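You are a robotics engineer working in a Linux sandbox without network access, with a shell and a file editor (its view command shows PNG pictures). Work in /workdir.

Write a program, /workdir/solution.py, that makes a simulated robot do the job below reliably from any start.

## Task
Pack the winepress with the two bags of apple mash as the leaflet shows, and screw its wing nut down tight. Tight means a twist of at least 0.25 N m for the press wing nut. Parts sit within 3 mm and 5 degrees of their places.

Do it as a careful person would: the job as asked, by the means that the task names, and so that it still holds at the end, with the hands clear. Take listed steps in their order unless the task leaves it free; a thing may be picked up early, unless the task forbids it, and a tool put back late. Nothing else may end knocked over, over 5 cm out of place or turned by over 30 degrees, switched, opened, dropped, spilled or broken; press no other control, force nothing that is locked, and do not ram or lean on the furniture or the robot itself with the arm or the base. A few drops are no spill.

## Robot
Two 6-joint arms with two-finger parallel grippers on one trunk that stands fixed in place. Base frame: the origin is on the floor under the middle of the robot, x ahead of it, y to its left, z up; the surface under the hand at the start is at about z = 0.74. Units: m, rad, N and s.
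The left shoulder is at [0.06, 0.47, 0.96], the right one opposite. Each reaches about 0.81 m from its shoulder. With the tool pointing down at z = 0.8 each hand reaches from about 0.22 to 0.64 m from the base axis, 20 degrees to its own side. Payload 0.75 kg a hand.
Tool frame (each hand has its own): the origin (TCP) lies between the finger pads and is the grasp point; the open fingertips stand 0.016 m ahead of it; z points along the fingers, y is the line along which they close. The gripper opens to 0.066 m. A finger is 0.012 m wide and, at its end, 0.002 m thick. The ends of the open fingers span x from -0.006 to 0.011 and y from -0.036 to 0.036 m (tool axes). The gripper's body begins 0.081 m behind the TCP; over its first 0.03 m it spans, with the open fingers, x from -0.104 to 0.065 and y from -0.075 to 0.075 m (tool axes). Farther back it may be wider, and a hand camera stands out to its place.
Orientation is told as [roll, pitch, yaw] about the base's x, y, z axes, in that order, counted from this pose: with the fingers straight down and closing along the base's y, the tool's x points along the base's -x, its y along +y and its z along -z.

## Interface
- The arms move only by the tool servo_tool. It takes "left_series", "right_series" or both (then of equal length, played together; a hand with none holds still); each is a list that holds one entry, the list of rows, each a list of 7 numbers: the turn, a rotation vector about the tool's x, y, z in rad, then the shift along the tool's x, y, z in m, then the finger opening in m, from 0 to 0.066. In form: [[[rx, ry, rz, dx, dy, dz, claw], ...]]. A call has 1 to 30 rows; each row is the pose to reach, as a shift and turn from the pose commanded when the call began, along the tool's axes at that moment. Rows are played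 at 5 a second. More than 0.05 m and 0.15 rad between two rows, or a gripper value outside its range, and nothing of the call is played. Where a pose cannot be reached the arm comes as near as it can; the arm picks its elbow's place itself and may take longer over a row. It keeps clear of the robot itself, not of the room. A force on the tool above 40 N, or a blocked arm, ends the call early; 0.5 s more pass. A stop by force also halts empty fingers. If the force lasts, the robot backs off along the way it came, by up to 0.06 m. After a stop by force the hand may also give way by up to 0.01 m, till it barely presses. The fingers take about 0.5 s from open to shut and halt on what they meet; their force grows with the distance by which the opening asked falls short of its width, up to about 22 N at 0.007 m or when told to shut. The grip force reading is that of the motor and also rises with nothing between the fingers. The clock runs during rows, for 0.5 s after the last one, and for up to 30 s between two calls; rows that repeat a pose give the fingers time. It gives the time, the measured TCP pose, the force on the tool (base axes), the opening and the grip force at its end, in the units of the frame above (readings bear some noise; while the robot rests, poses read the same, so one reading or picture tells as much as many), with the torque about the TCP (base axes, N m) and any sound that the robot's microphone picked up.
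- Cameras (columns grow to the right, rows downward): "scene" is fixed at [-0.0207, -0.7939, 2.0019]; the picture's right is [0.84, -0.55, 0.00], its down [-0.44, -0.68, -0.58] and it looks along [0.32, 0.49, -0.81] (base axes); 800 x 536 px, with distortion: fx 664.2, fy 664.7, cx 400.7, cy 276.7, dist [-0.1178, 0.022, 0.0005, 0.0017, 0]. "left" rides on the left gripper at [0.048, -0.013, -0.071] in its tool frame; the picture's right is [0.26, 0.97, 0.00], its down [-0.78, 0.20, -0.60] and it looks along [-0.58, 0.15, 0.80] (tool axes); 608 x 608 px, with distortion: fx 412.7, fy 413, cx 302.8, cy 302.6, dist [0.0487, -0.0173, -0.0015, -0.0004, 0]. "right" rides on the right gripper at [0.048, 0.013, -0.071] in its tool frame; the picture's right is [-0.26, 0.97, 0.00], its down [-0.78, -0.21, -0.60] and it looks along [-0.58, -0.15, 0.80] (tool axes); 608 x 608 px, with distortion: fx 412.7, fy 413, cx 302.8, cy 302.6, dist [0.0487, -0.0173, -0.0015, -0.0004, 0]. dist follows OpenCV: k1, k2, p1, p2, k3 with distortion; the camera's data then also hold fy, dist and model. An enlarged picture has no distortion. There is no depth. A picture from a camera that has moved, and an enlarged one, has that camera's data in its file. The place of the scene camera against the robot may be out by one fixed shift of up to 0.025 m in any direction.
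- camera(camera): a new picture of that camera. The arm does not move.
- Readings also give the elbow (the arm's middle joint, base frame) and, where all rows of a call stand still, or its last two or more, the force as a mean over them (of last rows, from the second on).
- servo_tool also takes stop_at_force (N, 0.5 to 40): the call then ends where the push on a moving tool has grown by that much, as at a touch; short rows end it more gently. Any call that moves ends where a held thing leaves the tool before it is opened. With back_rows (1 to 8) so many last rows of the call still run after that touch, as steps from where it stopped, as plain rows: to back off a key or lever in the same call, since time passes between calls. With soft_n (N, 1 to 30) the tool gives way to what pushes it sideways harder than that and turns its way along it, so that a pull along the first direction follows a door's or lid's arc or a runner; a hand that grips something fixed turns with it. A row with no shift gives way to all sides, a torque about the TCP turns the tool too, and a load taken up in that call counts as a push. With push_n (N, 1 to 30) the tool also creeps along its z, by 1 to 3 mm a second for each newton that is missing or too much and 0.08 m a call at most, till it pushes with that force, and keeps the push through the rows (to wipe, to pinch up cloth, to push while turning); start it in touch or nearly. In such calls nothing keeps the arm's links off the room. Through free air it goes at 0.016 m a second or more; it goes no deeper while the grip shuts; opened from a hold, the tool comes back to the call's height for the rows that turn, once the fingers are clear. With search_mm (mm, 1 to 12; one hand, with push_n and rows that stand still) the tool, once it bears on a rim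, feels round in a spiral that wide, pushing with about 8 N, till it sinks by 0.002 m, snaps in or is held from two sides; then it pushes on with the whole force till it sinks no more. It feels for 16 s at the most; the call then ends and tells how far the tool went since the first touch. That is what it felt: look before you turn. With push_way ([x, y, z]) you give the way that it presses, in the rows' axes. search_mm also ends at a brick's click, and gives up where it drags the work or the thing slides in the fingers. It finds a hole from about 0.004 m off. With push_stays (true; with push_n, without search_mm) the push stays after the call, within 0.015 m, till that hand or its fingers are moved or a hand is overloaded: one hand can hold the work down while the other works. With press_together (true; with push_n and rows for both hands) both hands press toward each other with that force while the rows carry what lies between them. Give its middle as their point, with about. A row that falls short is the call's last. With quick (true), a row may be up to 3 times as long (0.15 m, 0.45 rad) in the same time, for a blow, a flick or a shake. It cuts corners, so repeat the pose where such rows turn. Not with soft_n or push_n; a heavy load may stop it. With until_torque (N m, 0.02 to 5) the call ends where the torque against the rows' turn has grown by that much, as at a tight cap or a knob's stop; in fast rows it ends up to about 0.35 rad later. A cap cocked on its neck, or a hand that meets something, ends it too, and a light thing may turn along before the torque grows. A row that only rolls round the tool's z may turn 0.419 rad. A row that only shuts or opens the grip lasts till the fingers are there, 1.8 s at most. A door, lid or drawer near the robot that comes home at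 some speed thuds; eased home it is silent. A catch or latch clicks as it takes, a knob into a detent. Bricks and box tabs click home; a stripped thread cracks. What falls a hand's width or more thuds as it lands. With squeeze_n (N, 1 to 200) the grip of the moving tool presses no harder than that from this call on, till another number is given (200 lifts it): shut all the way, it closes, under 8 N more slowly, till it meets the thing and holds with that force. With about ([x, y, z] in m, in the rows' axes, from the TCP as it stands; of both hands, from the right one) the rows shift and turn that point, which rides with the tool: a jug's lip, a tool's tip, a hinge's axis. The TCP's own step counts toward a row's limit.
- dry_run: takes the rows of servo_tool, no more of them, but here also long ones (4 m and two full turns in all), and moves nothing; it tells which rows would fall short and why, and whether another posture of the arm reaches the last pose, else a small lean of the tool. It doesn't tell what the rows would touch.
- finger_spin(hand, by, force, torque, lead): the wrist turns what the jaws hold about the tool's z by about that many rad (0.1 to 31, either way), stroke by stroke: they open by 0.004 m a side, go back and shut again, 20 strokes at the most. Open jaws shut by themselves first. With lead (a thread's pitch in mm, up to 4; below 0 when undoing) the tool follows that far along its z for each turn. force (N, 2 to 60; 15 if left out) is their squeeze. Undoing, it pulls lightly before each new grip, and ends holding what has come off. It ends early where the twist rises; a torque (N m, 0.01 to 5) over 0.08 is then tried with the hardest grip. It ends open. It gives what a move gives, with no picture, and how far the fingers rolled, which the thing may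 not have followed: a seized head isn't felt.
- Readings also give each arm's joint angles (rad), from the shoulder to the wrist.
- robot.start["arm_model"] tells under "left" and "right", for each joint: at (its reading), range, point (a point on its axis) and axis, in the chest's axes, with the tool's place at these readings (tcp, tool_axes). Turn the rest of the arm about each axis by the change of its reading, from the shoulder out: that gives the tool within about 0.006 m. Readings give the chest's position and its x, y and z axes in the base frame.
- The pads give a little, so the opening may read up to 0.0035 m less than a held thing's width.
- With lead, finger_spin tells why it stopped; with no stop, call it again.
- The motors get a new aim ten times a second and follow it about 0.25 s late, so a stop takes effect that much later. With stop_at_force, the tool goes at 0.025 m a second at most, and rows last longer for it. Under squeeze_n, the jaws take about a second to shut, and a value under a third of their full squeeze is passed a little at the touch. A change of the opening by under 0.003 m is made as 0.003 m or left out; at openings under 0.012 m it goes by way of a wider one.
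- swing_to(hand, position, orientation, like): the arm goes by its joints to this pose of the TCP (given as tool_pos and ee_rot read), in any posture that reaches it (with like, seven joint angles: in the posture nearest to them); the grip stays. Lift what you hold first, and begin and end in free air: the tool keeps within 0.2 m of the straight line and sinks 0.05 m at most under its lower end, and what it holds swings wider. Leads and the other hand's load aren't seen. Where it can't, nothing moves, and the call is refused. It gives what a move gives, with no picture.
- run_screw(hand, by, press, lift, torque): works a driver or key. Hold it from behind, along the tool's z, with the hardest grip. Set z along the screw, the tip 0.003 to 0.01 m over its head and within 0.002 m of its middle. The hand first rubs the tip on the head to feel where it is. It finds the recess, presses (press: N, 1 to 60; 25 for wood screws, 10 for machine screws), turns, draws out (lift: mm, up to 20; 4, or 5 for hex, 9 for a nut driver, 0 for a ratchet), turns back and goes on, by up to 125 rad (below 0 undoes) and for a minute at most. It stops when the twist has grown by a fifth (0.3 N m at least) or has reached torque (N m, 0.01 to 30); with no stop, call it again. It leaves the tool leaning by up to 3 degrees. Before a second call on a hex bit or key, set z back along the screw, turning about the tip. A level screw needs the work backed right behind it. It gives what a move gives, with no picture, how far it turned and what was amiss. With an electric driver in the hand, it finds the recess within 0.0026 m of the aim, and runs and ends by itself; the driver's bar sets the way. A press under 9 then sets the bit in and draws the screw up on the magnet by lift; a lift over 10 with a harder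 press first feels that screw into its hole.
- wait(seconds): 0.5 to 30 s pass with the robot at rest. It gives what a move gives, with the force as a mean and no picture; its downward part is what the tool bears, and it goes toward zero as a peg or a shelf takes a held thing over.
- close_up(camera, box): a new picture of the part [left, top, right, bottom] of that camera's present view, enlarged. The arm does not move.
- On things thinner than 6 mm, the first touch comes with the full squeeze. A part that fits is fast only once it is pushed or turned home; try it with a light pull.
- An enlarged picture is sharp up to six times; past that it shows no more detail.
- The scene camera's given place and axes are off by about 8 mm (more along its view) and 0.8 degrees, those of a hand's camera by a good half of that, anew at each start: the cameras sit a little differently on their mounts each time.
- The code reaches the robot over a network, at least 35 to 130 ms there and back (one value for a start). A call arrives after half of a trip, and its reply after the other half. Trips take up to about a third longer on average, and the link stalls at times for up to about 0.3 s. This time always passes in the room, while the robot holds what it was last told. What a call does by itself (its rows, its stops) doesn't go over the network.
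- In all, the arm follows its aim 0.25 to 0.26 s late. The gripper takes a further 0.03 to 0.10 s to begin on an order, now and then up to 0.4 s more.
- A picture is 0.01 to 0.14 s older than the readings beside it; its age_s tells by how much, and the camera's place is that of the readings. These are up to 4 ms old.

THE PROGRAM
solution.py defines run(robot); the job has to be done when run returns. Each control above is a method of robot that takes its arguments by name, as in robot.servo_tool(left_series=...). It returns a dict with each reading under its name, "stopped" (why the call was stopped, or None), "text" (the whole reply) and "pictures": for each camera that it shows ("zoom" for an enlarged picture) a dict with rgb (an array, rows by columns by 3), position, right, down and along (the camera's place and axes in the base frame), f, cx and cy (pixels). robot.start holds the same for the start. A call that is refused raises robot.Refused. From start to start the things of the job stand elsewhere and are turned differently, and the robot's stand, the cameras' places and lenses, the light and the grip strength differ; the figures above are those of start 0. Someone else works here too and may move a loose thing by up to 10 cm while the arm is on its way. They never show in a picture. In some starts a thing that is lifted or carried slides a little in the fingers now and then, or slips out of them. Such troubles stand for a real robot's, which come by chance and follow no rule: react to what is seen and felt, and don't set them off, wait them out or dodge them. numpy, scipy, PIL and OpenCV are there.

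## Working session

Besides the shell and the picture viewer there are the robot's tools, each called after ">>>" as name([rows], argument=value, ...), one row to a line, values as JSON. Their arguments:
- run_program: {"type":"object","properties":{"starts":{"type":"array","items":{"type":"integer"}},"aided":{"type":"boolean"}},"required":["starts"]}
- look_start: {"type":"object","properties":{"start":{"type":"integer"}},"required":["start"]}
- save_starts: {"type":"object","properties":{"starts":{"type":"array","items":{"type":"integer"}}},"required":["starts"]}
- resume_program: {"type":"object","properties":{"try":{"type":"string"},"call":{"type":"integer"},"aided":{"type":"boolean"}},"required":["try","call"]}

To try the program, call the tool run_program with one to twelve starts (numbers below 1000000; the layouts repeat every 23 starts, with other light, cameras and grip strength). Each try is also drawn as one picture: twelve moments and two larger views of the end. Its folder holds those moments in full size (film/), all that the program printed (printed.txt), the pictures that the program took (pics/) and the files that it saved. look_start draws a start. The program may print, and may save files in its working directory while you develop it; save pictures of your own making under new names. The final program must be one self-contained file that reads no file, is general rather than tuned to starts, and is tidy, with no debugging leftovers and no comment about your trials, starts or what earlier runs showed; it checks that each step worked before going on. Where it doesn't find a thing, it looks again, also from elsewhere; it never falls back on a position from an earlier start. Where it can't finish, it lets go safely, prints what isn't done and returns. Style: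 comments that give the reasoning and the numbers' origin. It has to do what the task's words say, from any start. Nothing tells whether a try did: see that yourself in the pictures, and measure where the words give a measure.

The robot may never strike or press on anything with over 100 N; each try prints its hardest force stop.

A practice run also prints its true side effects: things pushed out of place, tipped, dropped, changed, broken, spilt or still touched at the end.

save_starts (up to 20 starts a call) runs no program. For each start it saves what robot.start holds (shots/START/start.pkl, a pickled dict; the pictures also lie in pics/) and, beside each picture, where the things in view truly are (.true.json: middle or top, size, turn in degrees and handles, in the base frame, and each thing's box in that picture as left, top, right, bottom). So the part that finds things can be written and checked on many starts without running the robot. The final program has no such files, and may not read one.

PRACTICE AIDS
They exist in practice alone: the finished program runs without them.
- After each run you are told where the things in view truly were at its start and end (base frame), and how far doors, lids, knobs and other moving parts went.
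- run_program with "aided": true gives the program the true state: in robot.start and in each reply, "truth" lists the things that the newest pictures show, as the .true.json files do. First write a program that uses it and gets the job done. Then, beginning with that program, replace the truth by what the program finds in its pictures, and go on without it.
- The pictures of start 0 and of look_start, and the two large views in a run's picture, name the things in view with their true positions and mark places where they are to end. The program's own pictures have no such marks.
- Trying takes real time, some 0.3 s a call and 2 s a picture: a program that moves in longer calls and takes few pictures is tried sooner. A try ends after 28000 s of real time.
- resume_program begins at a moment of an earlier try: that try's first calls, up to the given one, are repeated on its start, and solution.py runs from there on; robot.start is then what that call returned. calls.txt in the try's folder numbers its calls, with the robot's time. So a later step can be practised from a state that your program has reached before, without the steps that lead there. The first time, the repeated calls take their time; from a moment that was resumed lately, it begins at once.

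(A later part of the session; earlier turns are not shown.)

```bash
cd /workdir && cat src/80_job.py
```

```text
# ---------------------------------------------------------------- the job

def squared_up(lay, grasp):
    """How a part that lay so between the open fingers lies once they have shut on the site of this
    grasp: centred between the pads and turned flat against them."""
    site, across = apply(lay @ grasp, PAD), lay[:3, :3] @ unit(grasp[:3, 1] * (1, 1, 0))
    return pose(site * (1, 0, 1), turn(np.cross(across, (0, 1, 0)))) @ pose(-site) @ lay


def lined_up(thing, target):
    """The pose of a part once it is slid and turned to stand over a target; height and tilt stay."""
    now, then = (flat(*apply(at, thing.shape.middle * (1, 1, 0))[:2], 0, yaw_of(at)) for at in (thing.pose, target))
    return then @ inv(now) @ thing.pose


class Packer:
    """Brings the parts to their places, one at a time."""

    def __init__(self, bench):
        self.bench, self.twist = bench, None
        self.planner = self.errand = None
        self.detours = self.failures = 0        # since a part was last put in its place

    # -- one part

    def grasp(self, arm, thing, k):
        """Close in on a part, looking at it three times, and shut the fingers. Returns how it lies in the hand."""
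        bench, kind = self.bench, thing.kind
        grasp, width = kind.grasps[k], kind.widths[k]

        def look():
            return bench.views_of_press(arm, thing) if thing.place else [bench.look(arm, thing.middle)]

        roomy = reach_gap(bench.room(arm, [thing], alone=False), kind, thing.pose, grasp, width + ROOMY) > 4 * MM
        arm.opening = min(width + (ROOMY if roomy else NARROW + 2 * MM), WIDE_OPEN)
        bench.travel(arm, arm.joints(backed(thing.pose @ grasp, LOOK)))
        views = []
        for ahead, across in ((32 * MM, 7), (0, 3)):
            views += look()
            bench.locate(thing, views, across)
            arm.slide_to(backed(thing.pose @ grasp, ahead), within=1.2 * MM)
        bench.locate(thing, views + look(), 2)
        if norm(step_of(inv(thing.pose @ grasp) @ arm.tool())[:3]) > 1.5 * MM:
            arm.slide_to(thing.pose @ grasp, within=1.2 * MM)
        if arm.force[2] > BEARING:              # fingertips that stand on the table would dig in as they shut
            arm.slide_to(shifted(arm.tool(), 1.5 * MM * UP), 0.15, free=False)
        arm.set_fingers(0)
        if not -8 * MM < arm.width - width < 3 * MM or arm.width < EMPTY:
            raise Trouble(f"the fingers closed to {arm.width / MM:.0f} mm on the {kind.name}")
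        lay = squared_up(inv(arm.tool()) @ thing.pose, grasp)
        # Which way up a fallen block lies, 22 or 24 mm wide, the fingers tell better than pictures.
        if kind is BLOCKS and kind.true[k] and (arm.width > 21.9 * MM) != (width > 23 * MM):
            lay = lay @ pose(BLOCK.middle, about(0, np.pi / 2)) @ pose(-BLOCK.middle)
        return lay

    def hold(self, arm, thing, lay):
        arm.load, arm.grip, arm.gripped, arm.grip_seen = thing, lay, lay, 0.85
        self.errand, thing.place = thing.place, None

    def check_load(self, arm):
        """A black part may not stand out between the black fingers, so look again from higher up."""
        for _ in range(3):
            if self.bench.see_load(arm, [self.bench.look(arm, arm.tool()[:3, 3])]):
                return
            arm.slide_to(shifted(arm.tool(arm.goal), 12 * MM * UP), 0.2)
        raise Trouble(f"the {arm.load.kind.name} does not lie in the hand as it should")

    def take(self, arm, k, thing):
        self.bench.park(arm.twin)
        self.hold(arm, thing, self.grasp(arm, thing, k))
        # At full stretch the part's weight and the shoulder's friction together read like a touch.
        arm.slide_to(shifted(arm.tool(arm.goal), lift_of(thing.kind) * UP), 0.2, within=6 * MM, bearing=2 * BEARING)
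        self.check_load(arm)

    def hand_over(self, giver, at, k):
        bench, taker = self.bench, giver.twin
        bench.travel(giver, giver.joints(at @ inv(giver.grip)))
        self.check_load(giver)
        lay = self.grasp(taker, giver.load, k)
        self.hold(taker, self.let_go(giver, NARROW), lay)
        giver.slide_to(backed(giver.tool(giver.goal), LOOK), 0.25)
        self.check_load(taker)
        bench.park(giver)

    def guide(self, arm, target, within):
        """Bring the held part to a pose, correcting by what the cameras see there. Returns False
        if it has shifted in the fingers, as it does when it catches on something."""
        grip = arm.grip
        for _ in range(3):
            arm.slide_to(target @ inv(arm.grip), 0.2, within=0.7 * within)
            self.bench.see_load(arm, self.bench.views_of_press(arm))
            if offset(arm.load.shape, grip, arm.grip) > 4 * MM:
                return False
            if offset(arm.load.shape, arm.load.pose, lined_up(arm.load, target)) < within:
                break
        return True

    def entry(self, place, target):
        """Pins and boards have to find their way into the basket halves as these really stand."""
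        middle, baskets = apply(target, place.kind.shape.middle), [t for t in self.bench.things if t.place and t.kind is BASKETS]
        if len(baskets) < 2 or place.kind not in (PINS, BOARDS):
            return target
        drifts = np.array([apply(t.pose @ inv(t.place.frame), middle) - middle for t in baskets]) * (1, 1, 0)
        skew = np.cross([t.place.frame[:3, 0] for t in baskets], drifts).sum(0) / (2 * SOCKET[0] * MM)
        return pose(middle + drifts.mean(0), turn(skew * (place.kind is PINS))) @ pose(-middle) @ target

    def lead_in(self, arm, place, turned_by, way):
        """Follow the way into a place, going back one stage whenever the part catches."""
        stage = 0
        for _ in range(len(way) + 6):
            smooth = self.guide(arm, self.entry(place, place.target(turned_by, *way[stage])), 1.0 * MM if stage else 2.5 * MM)
            stage = stage + 1 if smooth else max(stage - 1, 0)
            if stage == len(way):
                return
        raise Trouble(f"the {place.kind.name} keeps catching on its way in")

    def press_home(self, arm, target):
        """Lower the held part onto its seat. Where it is held up, circle with a light push till it sinks.
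        A pin whose prongs are over half in sinks by itself, so there the fingers needn't get right down."""
        for radius in (0, 2 * MM, 3 * MM, 4 * MM):
            high = arm.load.pose[2, 3] - target[2, 3]
            if radius:
                angles = np.linspace(0, 4 * np.pi, 17)[1:]
                circle = np.c_[np.cos(angles), np.sin(angles), np.zeros(16)] * radius * np.sin(angles / 4)[:, None]
                tools = np.array([shifted(target @ inv(arm.grip), shift + max(high - 4 * MM, -MM) * UP) for shift in circle])
                arm.follow(arm.joints(tools), 0.04, free=False)
                high = (arm.tool() @ arm.grip)[2, 3] - target[2, 3]
            for _ in range(8):
                arm.slide_to(shifted(target, max(high - 5 * MM, -MM) * UP) @ inv(arm.grip), 0.15, free=False)
                before, high = high, (arm.tool() @ arm.grip)[2, 3] - target[2, 3]
                if before < 4 * MM or before - high < 2 * MM:
                    break
            self.bench.see_load(arm, self.bench.views_of_press(arm))
            if arm.load.pose[2, 3] - target[2, 3] < (10 if arm.load.kind is PINS else 4.5) * MM:
                return
        raise Trouble(f"the {arm.load.kind.name} does not go home")

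    def centre(self, arm, target):
        """Pressing home leaves a part a millimetre or two off. Ease it a hair off its seat and correct that."""
        load, height = arm.load, arm.load.pose[2, 3] + 1.5 * MM
        for _ in range(4):
            wanted = lined_up(load, target)
            if offset(load.shape, load.pose, wanted) < 0.9 * MM:
                return
            arm.slide_to(shifted(wanted, (height - wanted[2, 3]) * UP) @ inv(arm.grip), 0.15, within=0.7 * MM)
            self.bench.see_load(arm, self.bench.views_of_press(arm))

    def let_go(self, arm, spare):
        thing, arm.load = arm.load, None
        thing.expect(arm.tool() @ arm.grip)
        arm.set_fingers(arm.width + 2 * MM + spare)
        return thing

    def start_thread(self, arm, place, turned_by):
        """Give the nut up to a quarter turn. If the arm is stopped in that, the nut is on its thread all the same."""
        for twist in np.arange(1, 7) * 15 * DEG:
            tool = place.target(turned_by - twist, 0, -3 * MM) @ inv(arm.grip)
            if arm.line(tool) is None or arm.line(backed(tool, LOOK), tool) is None:
                return
            try:
                arm.slide_to(tool, free=False)
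            except Trouble:
                return arm.anchor()

    def put(self, arm, place, turned_by):
        bench, kind, way = self.bench, place.kind, place.kind.way
        if self.errand is place:                # it was only lifted off its seat, to be put in anew
            way = [(0, lift_of(kind)), way[-1]]
        else:
            bench.travel(arm, arm.joints(place.target(turned_by, *way[0]) @ inv(arm.grip)))
        arm.load.expect(arm.tool() @ arm.grip)
        bench.watch(arm, np.array([place.target(turned_by, out, up) for out, up in (*way, (0, 0))]))
        bench.see_load(arm, bench.views_of_press(arm))
        self.lead_in(arm, place, turned_by, way)
        self.press_home(arm, self.entry(place, place.target(turned_by)))
        if kind is NUTS:
            self.start_thread(arm, place, turned_by)
        else:
            self.centre(arm, place.target(turned_by))
        self.leave(arm, place)
        self.detours = self.failures = 0

    def set_straight(self, arm, k, thing):
        """Slide a part that rests a little off its place."""
        bench, place = self.bench, thing.place
        bench.park(arm.twin)
        self.hold(arm, thing, self.grasp(arm, thing, k))
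        bench.watch(arm, thing.pose[None])
        bench.see_load(arm, bench.views_of_press(arm))
        self.centre(arm, place.target(place.nearest_turn(thing.pose)))
        self.leave(arm, place)

    def leave(self, arm, place):
        thing, views = self.let_go(arm, NARROW), []
        thing.place, thing.inspected, thing.resting, thing.checked = place, thing.pose, False, False
        thing.times_put += 1
        for back in (30 * MM, 40 * MM):
            arm.slide_to(backed(arm.tool(arm.goal), back), 0.25)
            views += self.bench.views_of_press(arm, thing)
        if not self.bench.inspect(thing, views):
            raise Trouble(f"the {thing.kind.name} is not seen in its place")

    def set_down(self, arm, rests):
        """Set the load down on the table in the first of these ways that can be done, if any."""
        bench, spots = self.bench, ((self.planner.stopover(arm, *rest), rest[1]) for rest in rests)
        at, fall = next((spot for spot in spots if spot[0] is not None), (None, None))
        if at is None:
            return False
        bench.travel(arm, arm.joints(shifted(at, LIFT * UP) @ inv(arm.grip)))
        bench.see_load(arm, [bench.look(arm, at[:3, 3])])
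        arm.slide_to(shifted(at, 3 * MM * UP) @ inv(arm.grip), 0.2, within=2 * MM)
        arm.slide_to(shifted(at, -2 * MM * UP) @ inv(arm.grip), 0.15, free=False)
        thing = self.let_go(arm, ROOMY - 2 * MM)
        thing.expect(at @ fall)
        arm.slide_to(backed(arm.tool(arm.goal), LOOK))
        if thing.upright and thing.kind is not PINS:
            bench.locate(thing, [bench.look(arm, thing.middle)], 4)
        else:
            bench.lose(thing)                   # it may have settled any way
        return True

    def deliver(self, arm):
        """Put the load in its place. If this hand can't, set it down for a better grasp or pass it on."""
        for _ in range(3):
            offer = self.planner.place(arm)
            if offer:
                return self.put(arm, *offer)
            self.detours += 1
            if self.set_down(arm, arm.load.kind.rests):
                return None
            offer = self.planner.meeting(arm)
            if offer is None:
                break
            self.hand_over(arm, *offer)
            arm = arm.twin
        raise Trouble(f"the {arm.load.kind.name} can't be brought to its place as it is held")

    def choose(self, things, places, limit):
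        self.planner = Planner(self.bench, things, places, np.clip(2 * (self.failures - 1), 0, 5))
        return self.planner.pick(limit)

    def shove(self, things):
        shoves = (Shove(self.bench, thing) for thing in things if not thing.place)
        shove = next((shove for shove in shoves if shove.offer), None)
        if shove is None:
            raise Trouble(f"no hand gets at a {things[0].kind.name}")
        shove.carry_out()

    def bring_one(self, places):
        kind = places[0].kind
        things = [t for t in self.bench.things if t.kind is kind and t.place in (None, *places)]
        if not things:
            raise Trouble(f"no {kind.name} is in sight")
        offer = self.choose(things, places, np.inf if self.detours else 7.5)
        if offer is None:
            return self.shove(things)
        arm, k, thing = offer
        if thing.slides_home:
            self.set_straight(arm, k, thing)
        else:
            self.take(arm, k, thing)
            self.deliver(arm)

    def take_off(self, thing):
        """Take a part out of the press again, the way it went in, and set it down."""
        place, turned_by = thing.place, thing.place.nearest_turn(thing.pose)
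        if thing.kind is NUTS:
            self.twist = None
            Crank(self.bench, thing, -1).undo(place.frame[2, 3] + PITCH)
        offer = self.choose([thing], [place], 0)
        if offer is None:
            raise Trouble(f"no grasp gets the {thing.kind.name} out again")
        self.take(*offer)
        arm = offer[0]
        for out, up in (stage for stage in thing.kind.way[::-1] if stage[1] >= lift_of(thing.kind)):
            arm.slide_to(shifted(arm.tool(arm.goal), (place.target(turned_by, out, up) - thing.pose)[:3, 3]), 0.2)
            thing.expect(arm.tool(arm.goal) @ arm.grip)
        self.unload(arm)

    # -- after a mishap

    def draw_back(self, arm):
        """Get an empty hand clear of whatever it may be near, and park it."""
        if abs(arm.goal - arm.parked).max() > 0.1:
            if arm.width > EMPTY:
                arm.set_fingers(max(arm.opening, arm.width + NARROW))
            back = arm.line(backed(arm.tool(), 50 * MM))
            if back is not None:
                arm.follow(back[1:], 0.3)
            self.bench.park(arm)

    def unload(self, arm):
        """Lift the load clear and set it down: as it should rest, else as it hangs, else with the hand more upright."""
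        raised = arm.line(shifted(arm.tool(), lift_of(arm.load.kind) * UP))
        if raised is not None:
            arm.follow(raised[1:], 0.2)
        self.bench.see_load(arm, [self.bench.look(arm, arm.tool()[:3, 3])])
        fingers = arm.tool()[:3, 2]
        righting = unit(np.cross(UP, fingers)) * np.arccos(-fingers[2])
        hanging = [(turn(share * righting) @ arm.load.pose[:3, :3], np.eye(4)) for share in (0, 0.3, 0.6, 1)]
        if not self.set_down(arm, [*arm.load.kind.rests, *hanging]):
            raise Trouble(f"there is no free spot for the {arm.load.kind.name}")

    def free_hands(self):
        bench = self.bench
        for arm in bench.arms:
            if not arm.anchored:
                bench.mishaps.append(arm.tool()[:3, 3])
                arm.anchor()
            if arm.load:
                arm.set_fingers(0)
                if arm.width < EMPTY:
                    bench.lose(self.let_go(arm, 0))
        for arm in sorted(bench.arms, key=lambda arm: arm.load is not None):
            if arm.load:
                self.unload(arm)
            self.draw_back(arm)

    def recover(self):
        self.free_hands()
        self.bench.survey()

    # -- the whole job

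    def above(self, place):
        """The parts that later steps have put in, the last step's first."""
        index = next(index for index, step in enumerate(self.bench.steps) if place in step)
        return [t for step in self.bench.steps[:index:-1] for t in self.bench.things if t.place in step]

    def sits_well(self, thing):
        """A fresh part is held to about half the tolerance, since later steps may nudge it. One that has others
        on it is held to what the pictures' own error leaves; for a pin, which is small, that is less.
        The more often it was put, the more is let pass."""
        above = self.above(thing.place)
        if any(t.kind is not PINS for t in above):
            share = 0.7 if thing.kind is PINS else min(0.78 + 0.03 * len(above), 0.92)
            return thing.place.miss(thing.inspected) < share + 0.03 * thing.times_put
        return thing.resting and thing.place.miss(thing.pose, fresh=True) < 0.45 + 0.1 * thing.times_put

    def open_places(self):
        """Those of the first step that has any."""
        steps = ([p for p in step if not any(t.place is p and self.sits_well(t) for t in self.bench.things)] for step in self.bench.steps)
        return next(filter(None, steps), [])

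    def screw_down(self):
        for thing in self.bench.things:
            thing.checked = False
        self.twist = Crank(self.bench, next(t for t in self.bench.things if t.kind is NUTS), 1).screw_down()

    def see_to(self, places):
        """Pins are always within reach, and they leave a basket half play enough to slide it.
        Anything else that lies on a faulty part has to come off first."""
        kind, above = places[0].kind, self.above(places[0])
        slight = all(any(t.place is p and t.slides_home and t.times_put < 4 for t in self.bench.things) for p in places)
        if not above or kind is PINS or slight and kind is BASKETS and above[0].kind is PINS:
            self.bring_one(places)
        else:
            self.take_off(above[0])

    def next_move(self):
        """Do what comes next, but first find what is lost and check each step that seems finished.
        Returns whether there was anything left to do."""
        bench = self.bench
        if bench.mishaps or any(map(bench.missing, KINDS)) or not bench.undisturbed():
            bench.survey()
        places = self.open_places()
        step = next((step for step in bench.steps if places and places[0] in step), [])
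        if any(t.place and not t.checked and t.place not in step and t.kind is not NUTS for t in bench.things):
            bench.check_press()
        elif places:
            self.see_to(places)
        elif self.twist:
            return False
        else:
            self.screw_down()
        return True

    def pack(self):
        """Make move after move, putting things in order after each mishap, for as long as there is hope."""
        shaken, most, moves = False, 0, 0
        while moves < 45:
            placed = sum(thing.place is not None for thing in self.bench.things)
            moves, most = (0, placed) if placed > most else (moves + 1, most)
            try:
                if shaken:
                    self.recover()
                elif not self.next_move():
                    return
                shaken = False
            except Trouble as trouble:
                print(f"Trying again: {trouble}.")
                shaken, self.failures = True, self.failures + 1
        raise Trouble("it did not work out after many tries")

    def stand_back(self):
        for _ in range(3):
            try:
                return self.free_hands()
            except Trouble as trouble:
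                print(f"Could not draw back: {trouble}.")

    def report(self):
        for places in self.bench.steps[:-1]:
            for place in places:
                if not any(t.place is place and t.resting and place.miss(t.inspected) < 1 for t in self.bench.things):
                    print(f"Not done: a {place.kind.name} is not in its place.")
        print(f"The wing nut is tight, at about {self.twist:.2f} N m." if self.twist else "Not done: the wing nut is not tight.")


def run(robot):
    bench, packer = Bench(robot), None
    try:
        bench.set_up()
        packer = Packer(bench)
        packer.pack()
    except Trouble as trouble:
        print(f"Stopping: {trouble}.")
    if packer:
        packer.stand_back()
        packer.report()
    else:
        print("Not done: nothing has been packed.")
```

```bash
cd /workdir && cat src/25_parts.py src/45_search.py src/35_view.py; cat dev/off.py
```

```text
# ---------------------------------------------------------------- the things (mm, measured in pictures)

def press_shape():
    """Origin on the table under the spindle, the spout towards -x, the rib along y. Pieces reach
    into one another, because a hollow corner shows only as a soft shadow and makes a poor edge."""
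    rib = [[(-1.5, y, 51), (1.5, y, 51), (1.5, y, 67.5), (0, y, 72), (-1.5, y, 67.5)] for y in (-80, 80)]
    pieces = [(RED, lathe([(83.5, 49.5), (88, 56)], 24)), (RED, lathe([(55, 51), (55, 60.5), (52.1, 64)], 40)),
              (RED, rib), (BLACK, lathe([(6.7, 55), (6.7, 226.5), (5, 228.6)], 16))]
    pieces += [(RED, rings) for rings in hoop([(85, 70), (90, 70), (90, 57), (85, 51)], 0, 2 * np.pi, 48)]
    leg = [box(88, 100, -8.1, 8.1, 5.5, 0)[0], box(51, 74, -8.1, 8.1, 49.5, 0)[0]]
    for angle in (0, 120 * DEG, -120 * DEG):
        pieces += [(RED, turned(rings, (0, 0, angle))) for rings in (box(84.8, 121.3, -12.4, 12.4, 0, 5.5), leg)]
    return Shape(pieces + [(RED, box(-108, -89, -5.5, 5.5, 47, 54.5)), (RED, box(-115.5, -107, -5.5, 5.5, 37.5, 48.5))])


def bag_shape():
    """As for all half-round parts: origin under the middle of the arc, which bulges along x."""
    levels = ((46.5, 12.8, 0), (51.5, 11, 6.2), (52.2, 9.9, 59.6), (50, 11.5, 65.5), (44, 13.9, 68.3))
    return Shape([(CLOTH, [[(x + 0.4, 0.98 * y, z) for x, y in segment(r, cut, 15)] for r, cut, z in levels])])


def basket_shape():
    pieces = [(WOOD, turned(box(57.4, 65, -9.1, 9.1, 0, 89.6), (0, 0, a))) for a in STAVES]
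    for low, high in ((15.8, 30), (72, 86)):
        band = [(65.9, low), (67.5, low), (67.5, high), (65.9, high)]
        pieces += [(RED, rings) for rings in hoop(band, -85.8 * DEG, 85.8 * DEG, 16)]
    return Shape(pieces + [(RED, lathe([(6.85, 70), (6.85, 90)], 16, SOCKET[0], side * SOCKET[1])) for side in (1, -1)])


def board_shape():
    wing = [(2, 8.7)] + arc(55.1, 9.1 * DEG, 87.9 * DEG, 9)
    outlines = wing, [(x, -y) for x, y in wing], [(9, 8.7), (9, -8.7)] + arc(55.1, -9.1 * DEG, 9.1 * DEG, 3)
    return Shape([(BROWN, prism(outline, 0, 13.3)) for outline in outlines]
                 + [(BROWN, box(19.6, 37.2, -38.9, 38.9, 13.3, 29.3))])


def pin_shape():
    """Origin under the head, which is wide along x; the two prongs hang below."""
    head = [(-15.8, 0), (15.8, 0), (15.8, 16.7), (12, 19.9), (-12, 19.9), (-15.8, 16.7)]
    return Shape([(BLACK, [[(x, y, z) for x, z in head] for y in (-3.7, 3.7)])]
                 + [(BLACK, lathe([(2.2, -24), (2.2, 0)], 12, side * SOCKET[0], 0)) for side in (1, -1)])


def nut_shape():
    """Origin under the flange, the wings along x."""
    pieces = [lathe([(34.1, 0), (34.1, 3.8), (15.5, 7.1)], 32), lathe([(15.5, 7.1), (15.5, 33.6)], 24)]
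    for profile in ([(5.4, 10), (5.4, 47)], [(5.4, 46), (7.9, 51.4), (8, 57), (4, 61)]):
        pieces += [turned(lathe(profile, 12), (0, side * np.pi / 2, 0)) + (0, 0, 24.9) for side in (1, -1)]
    return Shape([(BLACK, rings) for rings in pieces])


def finger_pieces(side, fat=0.0):
    """In the tool's axes, with the gripping face at y = 0, and fatter all round if asked."""
    levels = ((-1.3, 8.7, 0, 1.7, 14), (-15.3, 16.3, 3.9, 19.5, -25), (-25, 22, 6, 24, -52))
    rings = np.array([box(x0 - fat, x1 + fat, y0 - fat, y1 + fat, z + fat, 0)[0]
                      for x0, x1, y0, y1, z in levels]) * (1, side, 1)
    return [(BLACK, rings[:2]), (BLACK, rings[1:]), (BLACK, np.array(box(-25, 31, 6, 24, -74, -42)) * (1, side, 1))]


def palm_shape(side):
    """Rail, motor, the housing behind the hand and the hand camera on its stalk."""
    boxes = ((-21, 21, -75, 75, -100, -74), (-39, 22, -30, 30, -165, -86), (-114, -39, -26, 26, -142, -96),
             (21, 65, -13 * side - 13, -13 * side + 13, -96, -73))
    return Shape([(BLACK, box(*b)) for b in boxes])


@lru_cache
def limb_shape(length):
    return Shape([(BLACK, lathe([(42, -25), (42, length / MM + 25)], 8))])


STAVES = np.linspace(-75, 75, 8) * DEG
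SOCKET = (10.8, 75.5)
PRESS, BAG, BASKET, BOARD, PIN, NUT = (press_shape(), bag_shape(), basket_shape(), board_shape(),
                                       pin_shape(), nut_shape())
BLOCK = Shape([(WOOD, box(-42.3, 42.3, -11.9, 11.9, 0.3, 21.5))])        # 85 x 24 x 22, less its rounded edges
HOLDER = Shape([(WOOD, box(-50, 50, -26, 26, 0, 30))])
FULL_HOLDER = Shape([(WOOD, box(-50, 50, -26, 26, 0, 30))] + [(BLACK, box(x - 4, x + 4, -16, 16, 30, 50)) for x in (26, -26)])
HOLES = [flat(x * MM, 0, 30 * MM, np.pi / 2) for x in (26, -26)]      # where the pins stand in their holder
FINGERS, FAT_FINGERS = ({side: Shape(finger_pieces(side, fat)) for side in (1, -1)} for fat in (0.0, 1.2))
FINGER_TIPS, FINGER_ROOTS = ({side: Shape(finger_pieces(side)[part]) for side in (1, -1)} for part in (slice(1), slice(1, 3)))
# An A3 sheet that leans back by 30 degrees, in strips so that its slope shows in the height map.
LEAFLET = Shape([(PAPER, [box(x, 151, -210, 210, z, z)[0] for x, z in ((0.577 * low, low), (0.577 * low + 25, low + 43))])
                 for low in range(0, 257, 43)])


# ---------------------------------------------------------------- finding things anew

class Evidence:
    """What one view says for and against a thing of each colour standing within `area`
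    (x0, x1, y0, y1). What the robot hides, or a known body accounts for, says nothing."""

    def __init__(self, view, known, area):
        self.view, self.top, self.area = view, area, area + np.array([0.02, -0.05, 0.05, -0.05])
        origin = view.camera.pose[:3, 3]
        away = min(norm(view.on_level(view.centre, TABLE) - origin), 2 * (origin[2] - TABLE))
        self.stride = max(int(round(2 * MM * view.focal / away)), 1)
        self.cell = self.stride * away / view.focal
        self.like = np.dstack([shrunk(layer, self.stride) for layer in np.dsplit(colour_chances(view.rgb), 2)]) @ ALIKE
        self.account_for(known)

    def account_for(self, known):
        view, size = self.view, self.like.shape[:2]
        rays = view.rays(cell_middles(size, self.stride).reshape(-1, 2))
        depth, body, _, colour, _ = (x.reshape(*size, -1) for x in trace(known + view.hiders, view.camera.pose[:3, 3], rays))
        self.rays, self.depth = rays, np.where(body >= len(known), 0, depth).ravel()
        plain = np.where(colour == PAPER, 1 - self.like[..., GREEN, None], np.take_along_axis(self.like, colour, 2))
        plain = np.where(body >= len(known), 1, np.minimum(1.3 * plain, 1) * (body >= 0))[..., 0]
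        self.open = 1 - ndimage.maximum_filter(plain, 3).astype(np.float32)
        ends = (view.camera.pose[:3, 3] + rays.reshape(*size, 3) * depth)[..., :2]
        self.on_top = ((ends > self.top[::2]) & (ends < self.top[1::2])).all(-1)

    def matches(self, shape, period=2 * np.pi, tries=20):
        """The best few (score, pose) for a shape that stands upright on the table."""
        view, area, colours = self.view, self.area, np.unique(shape.colour)
        coarse = max(int(round(shape.radius / 30 / self.cell)), 1)
        stride, radius = coarse * self.stride, shape.radius / (coarse * self.cell)
        # Inside the outline the right colour counts 1, the bare table -1 and any other thing -0.4;
        # just outside it the table counts 1 and the thing's main colour -1.
        green, own = self.like[..., GREEN], self.like[..., shape.colour[0]]
        layers = [1.4 * self.like[..., c] - 0.6 * green - 0.4 for c in colours] + [green - own]
        layers = shrunk(np.dstack(layers) * self.open[..., None], coarse)
        spots = view.on_level(cell_middles(layers.shape[:2], stride), TABLE + shape.middle[2])
        within = ((spots[..., :2] > area[::2]) & (spots[..., :2] < area[1::2])).all(-1)
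        crowd = cv2.GaussianBlur(shrunk(self.like[..., colours].max(-1) * self.open, coarse) * within, (0, 0), 0.25 * radius)
        peaks = (crowd == ndimage.maximum_filter(crowd, int(0.6 * radius) | 1)) & (crowd > 0.1) & within
        found = []
        for spot in spots[peaks][np.argsort(-crowd[peaks])[:tries]]:
            yaws = np.arange(0, period, 15 * DEG)
            for reach in (0.7 * radius, 0.15 * radius):
                options = [self.slide(shape, pose(spot, about(2, yaw)) @ pose(-shape.middle), layers, stride, int(reach) + 1)
                           + (yaw,) for yaw in yaws]
                score, spot, yaw = max(options, key=lambda option: option[0])
                yaws = yaw + np.linspace(-10, 10, 5) * DEG
            if ((spot[:2] > area[::2]) & (spot[:2] < area[1::2])).all():
                found.append((score, pose(spot, about(2, yaw)) @ pose(-shape.middle)))
        return sorted(found, key=lambda match: -match[0])

    def slide(self, shape, at, layers, stride, reach):
        """Draw the shape at a pose and slide the drawing over the picture: best score and place."""
        view, centre = self.view, apply(at, shape.middle)
        outline = view.project(apply(at, shape.corners)) / stride
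        low, high = np.floor(outline.min(0)).astype(int) - 3, np.ceil(outline.max(0)).astype(int) + 3
        if (high - low).max() > 200:
            return -1.0, centre
        grid = cell_middles((high - low)[::-1], stride) + low * stride
        depth, piece, _ = shape.cast(apply(inv(at), view.camera.pose[:3, 3]), view.rays(grid.reshape(-1, 2)) @ at[:3, :3])
        labels = np.where(depth < np.inf, shape.colour[piece], -1).reshape(grid.shape[:2])
        inside = labels >= 0
        rim = ndimage.binary_dilation(inside, iterations=3) & ~inside
        drawing = np.dstack([0.6 * (labels == c) / max(inside.sum(), 1) for c in np.unique(shape.colour)]
                            + [0.4 * rim / max(rim.sum(), 1)])
        window = cv2.warpAffine(layers, np.c_[np.eye(2), reach - low], tuple(map(int, high - low + 2 * reach)),
                                flags=cv2.INTER_NEAREST)
        _, score, _, best = cv2.minMaxLoc(cv2.matchTemplate(window, drawing.astype(np.float32), cv2.TM_CCORR))
        return score, view.on_level(view.project(centre) + (np.array(best) - reach) * stride, centre[2])

    def stray(self, shape):
        """Per cell: how much it has of the shape's colours, and how much of that nothing known
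        accounts for. Beyond the table there may be any colour."""
        own = self.like[..., np.unique(shape.colour)].max(-1)
        return own, own * self.open * self.on_top

    def leads(self, shape):
        """Spots on the table where the most of a shape's colours is unaccounted for."""
        spots = self.view.on_level(cell_middles(self.open.shape, self.stride), TABLE + shape.half.min())
        within = ((spots[..., :2] > self.area[::2] - (0.015, 0)) & (spots[..., :2] < self.area[1::2])).all(-1)
        radius = shape.radius / self.cell
        crowd = cv2.GaussianBlur(self.stray(shape)[1] * within, (0, 0), 0.4 * radius)
        peaks = (crowd == ndimage.maximum_filter(crowd, int(2 * radius) | 1)) & (crowd > 0.08)
        return list(spots[peaks][np.argsort(-crowd[peaks])[:3]])

    def cover(self, shape, points):
        """For clouds [pose, point, xyz] of a shape: the area that each covers of its stray colours,
        less what it covers of other colours."""
        view, (own, stray) = self.view, self.stray(shape)
        coarse = max(int(round(shape.radius / 9 / self.cell)), 1)
        gain = shrunk(stray - (1 - own), coarse)
        seen = (points - view.camera.pose[:3, 3].astype(np.float32)) @ view.camera.pose[:3, :3].astype(np.float32)
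        u, v = np.moveaxis(view.flatten(seen) / (self.stride * coarse), -1, 0)
        shown = (u >= 0) & (u < gain.shape[1]) & (v >= 0) & (v < gain.shape[0])
        u, v = u * shown, v * shown
        shown &= norm(seen) < self.depth[(v * coarse).astype(int) * own.shape[1] + (u * coarse).astype(int)] + 3 * MM
        cells = np.sort(np.where(shown, v.astype(int) * gain.shape[1] + u.astype(int), -1), 1)
        return (gain.ravel()[cells] * (np.diff(cells, prepend=-1) > 0)).sum(1) * (coarse * self.cell) ** 2


@lru_cache
def hull_faces(shape):
    """The faces that a shape can lie on: their outward normals, distances from its middle and shares of the area."""
    hull = ConvexHull(shape.corners - shape.middle)
    first, face = np.unique(hull.equations.round(4) + 0.0, axis=0, return_index=True, return_inverse=True)[1:]
    sizes = np.bincount(face.ravel(), norm(np.cross(*np.diff(hull.points[hull.simplices], axis=1).swapaxes(0, 1))))
    return hull.equations[first, :3], -hull.equations[first, 3], sizes / sizes.sum()


def tipping(down):
    """The least rotations that make these directions point down."""
    return Rotation.from_quat(np.concatenate([np.cross(down, -UP) + (1e-9, 0, 0), 1 - down[..., 2:]], -1))


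def settled(shape, at):
    """A pose that is nearly that of lying on the table, made exactly so."""
    normals, heights, shares = hull_faces(shape)
    face = (np.log(shares) + 50 * normals @ -at[2, :3]).argmax()
    if normals[face] @ -at[2, :3] < np.cos(20 * DEG) or apply(at, shape.corners)[:, 2].min() > TABLE + 12 * MM:
        return at
    rot = tipping(at[:3, :3] @ normals[face]).as_matrix() @ at[:3, :3]
    return pose((*apply(at, shape.middle)[:2], TABLE + heights[face]), rot) @ pose(-shape.middle)


def tumbled(shape, evidences, spot, chance):
    """Poses near a spot, in any attitude, at which a shape covers its stray colours in all the views.
    Thousands are tried at random, most of them lying on a face of the shape's hull, and the best
    are improved by ever smaller random steps."""
    cloud, (normals, depths, shares), seeds = shape.cloud(shape.radius / 9) - shape.middle, hull_faces(shape), []
    faces = chance.choice(len(shares), (len(evidences), 3000), p=shares)
    for evidence, heights in zip(evidences, depths[faces]):
        origin, rays = evidence.view.camera.pose[:3, 3], evidence.rays
        near = norm(origin + rays * evidence.depth[:, None] - spot) < 0.17
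        odds = evidence.stray(shape)[1].ravel().astype(float) ** 3 * near + 1e-9
        cells = chance.choice(len(rays), len(heights), p=odds / odds.sum())
        seeds.append(origin + rays[cells] * (evidence.depth[cells] - heights / np.maximum(-rays[cells, 2], 0.3))[:, None])
    middles = np.vstack(seeds) + chance.normal(0, 0.2 * shape.radius, (faces.size, 3)) * (1, 1, 0)
    level = tipping(unit(normals[faces.ravel()] + chance.normal(0, 0.6, middles.shape) * (chance.random((faces.size, 1)) < 0.3)))

    def rated(middles, rots):
        points = carry(pose(middles, rots.as_matrix()), cloud)
        sunk = np.maximum(TABLE - points[..., 2].min(1), 0)[:, None] * UP
        return sum(e.cover(shape, points + sunk[:, None].astype(np.float32)) for e in evidences), middles + sunk, rots

    scores, middles, rots = rated(middles, Rotation.from_rotvec(chance.uniform(0, 2 * np.pi, (len(middles), 1)) * UP) * level)
    best = np.argsort(-scores)[:40]
    for size in np.geomspace(0.5, 0.06, 16):
        parents = np.repeat(best, 24)
        steps = chance.normal(0, size, (len(parents), 6)) * chance.random((len(parents), 1))
        steps[::24] = 0
        scores, middles, rots = rated(middles[parents] + 0.4 * shape.radius * steps[:, :3], Rotation.from_rotvec(steps[:, 3:]) * rots[parents])
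        best = scores.reshape(-1, 24).argmax(1) + np.arange(0, len(parents), 24)
    best, found = best[np.argsort(-scores[best])], []
    for at in pose(middles[best], rots[best].as_matrix()) @ pose(-shape.middle):
        if all(offset(shape, at, other) > 0.4 * shape.radius for other in found):
            found.append(at)
    return found[:8]


def shrunk(image, stride):
    rows, columns = (n // stride for n in image.shape[:2])
    return cv2.resize(image[:rows * stride, :columns * stride], (columns, rows), interpolation=cv2.INTER_AREA)


def cell_middles(size, stride):
    return (np.dstack(np.indices(size)[::-1]) + 0.5) * stride - 0.5


def table_area(view):
    """The rectangle (x0, x1, y0, y1) that the green top covers."""
    green = ndimage.binary_opening(shrunk(colour_chances(view.rgb)[..., GREEN], 4) > 0.7, iterations=3)
    patches, _ = ndimage.label(green)
    sizes = np.bincount(patches.ravel())
    spots = view.on_level(cell_middles(green.shape, 4)[green & (sizes[patches] > 0.03 * green.sum())], TABLE)
    return np.percentile(spots[:, :2], (0.1, 99.9), axis=0).T.ravel()


# ---------------------------------------------------------------- pictures

def colour_table():
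    """The chance of each colour class for every RGB value, in steps of 4. Each class has its
    usual log(R/G) and log(G/B), and how common it is, at five levels of log brightness."""
    levels = (3.0, 4.0, 4.7, 5.3, 5.55)
    palette = {GREEN: ((-.17, -.17, -.17, -.10, -.06), (.33, .32, .27, .19, .13), (.1, .6, 2., 2., 1.), 0.75),
               RED: ((1.85, 1.5, 1.05, .65, .6), (.15, .28, .21, .10, .10), (2., 2., 2., .3, .0), 3.0),
               WOOD: ((.50, .39, .31, .14, .04), (.80, .68, .53, .34, .15), (.3, .7, 1., 1.5, 1.5), 1.1),
               BROWN: ((.68, .52, .42, .26, .18), (.85, .69, .57, .44, .35), (.3, 1., 1.2, .4, .1), 1.1),
               CLOTH: ((.18, .14, .11, .08, .03), (.45, .36, .29, .19, .06), (.0, .1, .7, 1.5, 1.5), 1.0),
               PAPER: ((.08, .08, .07, .05, .01), (.08, .08, .08, .05, .01), (.0, .0, .3, 1.2, 1.2), 1.0),
               BLACK: ((.10, .08, .05, .04, .02), (.13, .09, .05, .02, .01), (1.5, 1.5, .7, .1, .1), 1.0)}
    logs = np.log(np.indices((64, 64, 64), np.float32) * 4 + 9.5)
    bright = logs.mean(0)
    spread = np.interp(bright, levels, (0.16, 0.09, 0.065, 0.05, 0.04))
    density = np.full((64, 64, 64, OTHER + 1), 2e-3, np.float32)
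    for colour, (red, yellow, common, wider) in palette.items():
        red, yellow, common = (np.interp(bright, levels, row) for row in (red, yellow, common))
        miss = ((logs[0] - logs[1] - red) / wider) ** 2 + ((logs[1] - logs[2] - yellow) / 1.25) ** 2
        density[..., colour] += common * np.exp(-0.5 * miss / spread ** 2)
    return density / density.sum(-1, keepdims=True)


COLOURS = colour_table()
# Pale wood, brown wood, cloth and paper shade into one another, and black iron shines white in
# places. So a pixel of one class (row) counts in part for another (column).
ALIKE = np.eye(OTHER + 1, dtype=np.float32)
ALIKE[WOOD, BROWN] = ALIKE[BROWN, WOOD] = 0.7
ALIKE[WOOD, CLOTH] = ALIKE[CLOTH, WOOD] = ALIKE[CLOTH, PAPER] = ALIKE[PAPER, CLOTH] = 0.6
ALIKE[PAPER, BLACK] = ALIKE[PAPER, WOOD] = ALIKE[BLACK, PAPER] = 0.4


def colour_chances(rgb):
    index = rgb.astype(np.uint8) >> 2
    return COLOURS[index[..., 0], index[..., 1], index[..., 2]]


class View:
    """One picture, freed of lens distortion, and the camera that took it."""

    def __init__(self, picture, camera):
        self.focal, self.centre = picture["f"], np.array([picture["cx"], picture["cy"]])
        self.camera, self.gain = camera, 1.0        # gain: pixels to a millimetre where it matters
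        self.blockers, self.riders = [], []         # parts of the robot in the room, and on the camera
        rgb = np.asarray(picture["rgb"], np.uint8)
        self.size = np.array(rgb.shape[1::-1])
        if picture.get("dist") is not None:
            lens, plain = (np.array([[self.focal, 0, self.centre[0]], [0, fy, self.centre[1]], [0, 0, 1]])
                           for fy in (picture.get("fy", self.focal), self.focal))
            maps = cv2.initUndistortRectifyMap(lens, np.array(picture["dist"], float), None, plain,
                                               tuple(self.size), cv2.CV_32FC1)
            rgb = cv2.remap(rgb, *maps, cv2.INTER_CUBIC, borderMode=cv2.BORDER_REPLICATE)
        self.rgb = cv2.GaussianBlur(rgb.astype(np.float32), (0, 0), 0.7)

    @property
    def hiders(self):
        return self.blockers + [Body(b.shape, self.camera.pose @ b.pose) for b in self.riders]

    def flatten(self, seen):
        return seen[..., :2] / np.maximum(seen[..., 2:], 1e-3) * self.focal + self.centre

    def project(self, points):
        return self.flatten(apply(inv(self.camera.pose), points))

    def rays(self, pixels):
        plane = (np.asarray(pixels, float) - self.centre) / self.focal
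        return unit(np.concatenate([plane, np.ones_like(plane[..., :1])], -1)) @ self.camera.pose[:3, :3].T

    def on_level(self, pixels, height):
        origin, rays = self.camera.pose[:3, 3], self.rays(pixels)
        return origin + rays * (height - origin[2]) / np.minimum(rays[..., 2:], -1e-3)

    def grid(self, stride):
        return np.stack(np.meshgrid(*(np.arange(0, n, stride) for n in self.size)), -1)

    def inside(self, pixels, margin=0):
        return ((pixels >= margin) & (pixels <= self.size - 1 - margin)).all(-1)


def stated_pose(picture):
    return pose(picture["position"], square([picture[k] for k in ("right", "down", "along")]))


def stitched(whole, tiles, camera):
    """One view at twice the size, with enlarged pictures of the same camera pasted in."""
    view = View(whole, camera)
    view.rgb = cv2.resize(view.rgb, None, fx=2, fy=2, interpolation=cv2.INTER_LINEAR)
    view.focal, view.centre, view.size = 2 * view.focal, 2 * view.centre + 0.5, 2 * view.size
    for tile in (View(picture, camera) for picture in tiles):
        scale = view.focal / tile.focal
        cv2.warpAffine(tile.rgb, np.c_[scale * np.eye(2), view.centre - scale * tile.centre], tuple(view.size),
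                       view.rgb, borderMode=cv2.BORDER_TRANSPARENT)
    return view
# offline: load src + hook, restore a checkpoint
import os,sys,glob,time
os.environ['OPENBLAS_NUM_THREADS']='1'
os.makedirs('/tmp/off_start0',exist_ok=True); os.chdir('/tmp/off_start0')
for f in sorted(glob.glob('/workdir/src/*.py'))+['/workdir/dev/hook.py']: exec(compile(open(f).read(),f,'exec'))
class _Fake:
    start={}; Refused=Exception
def load(run,call): return restore(glob.glob('/workdir/runs/%s*/state_%d.pkl'%(run,call))[0],_Fake())
def desc(kind,k):
    g=kind.grasps[k]; return 'site%s z%s x%s'%((apply(g,PAD)/MM).round(),g[:3,2].round(2),g[:3,0].round(1))
```

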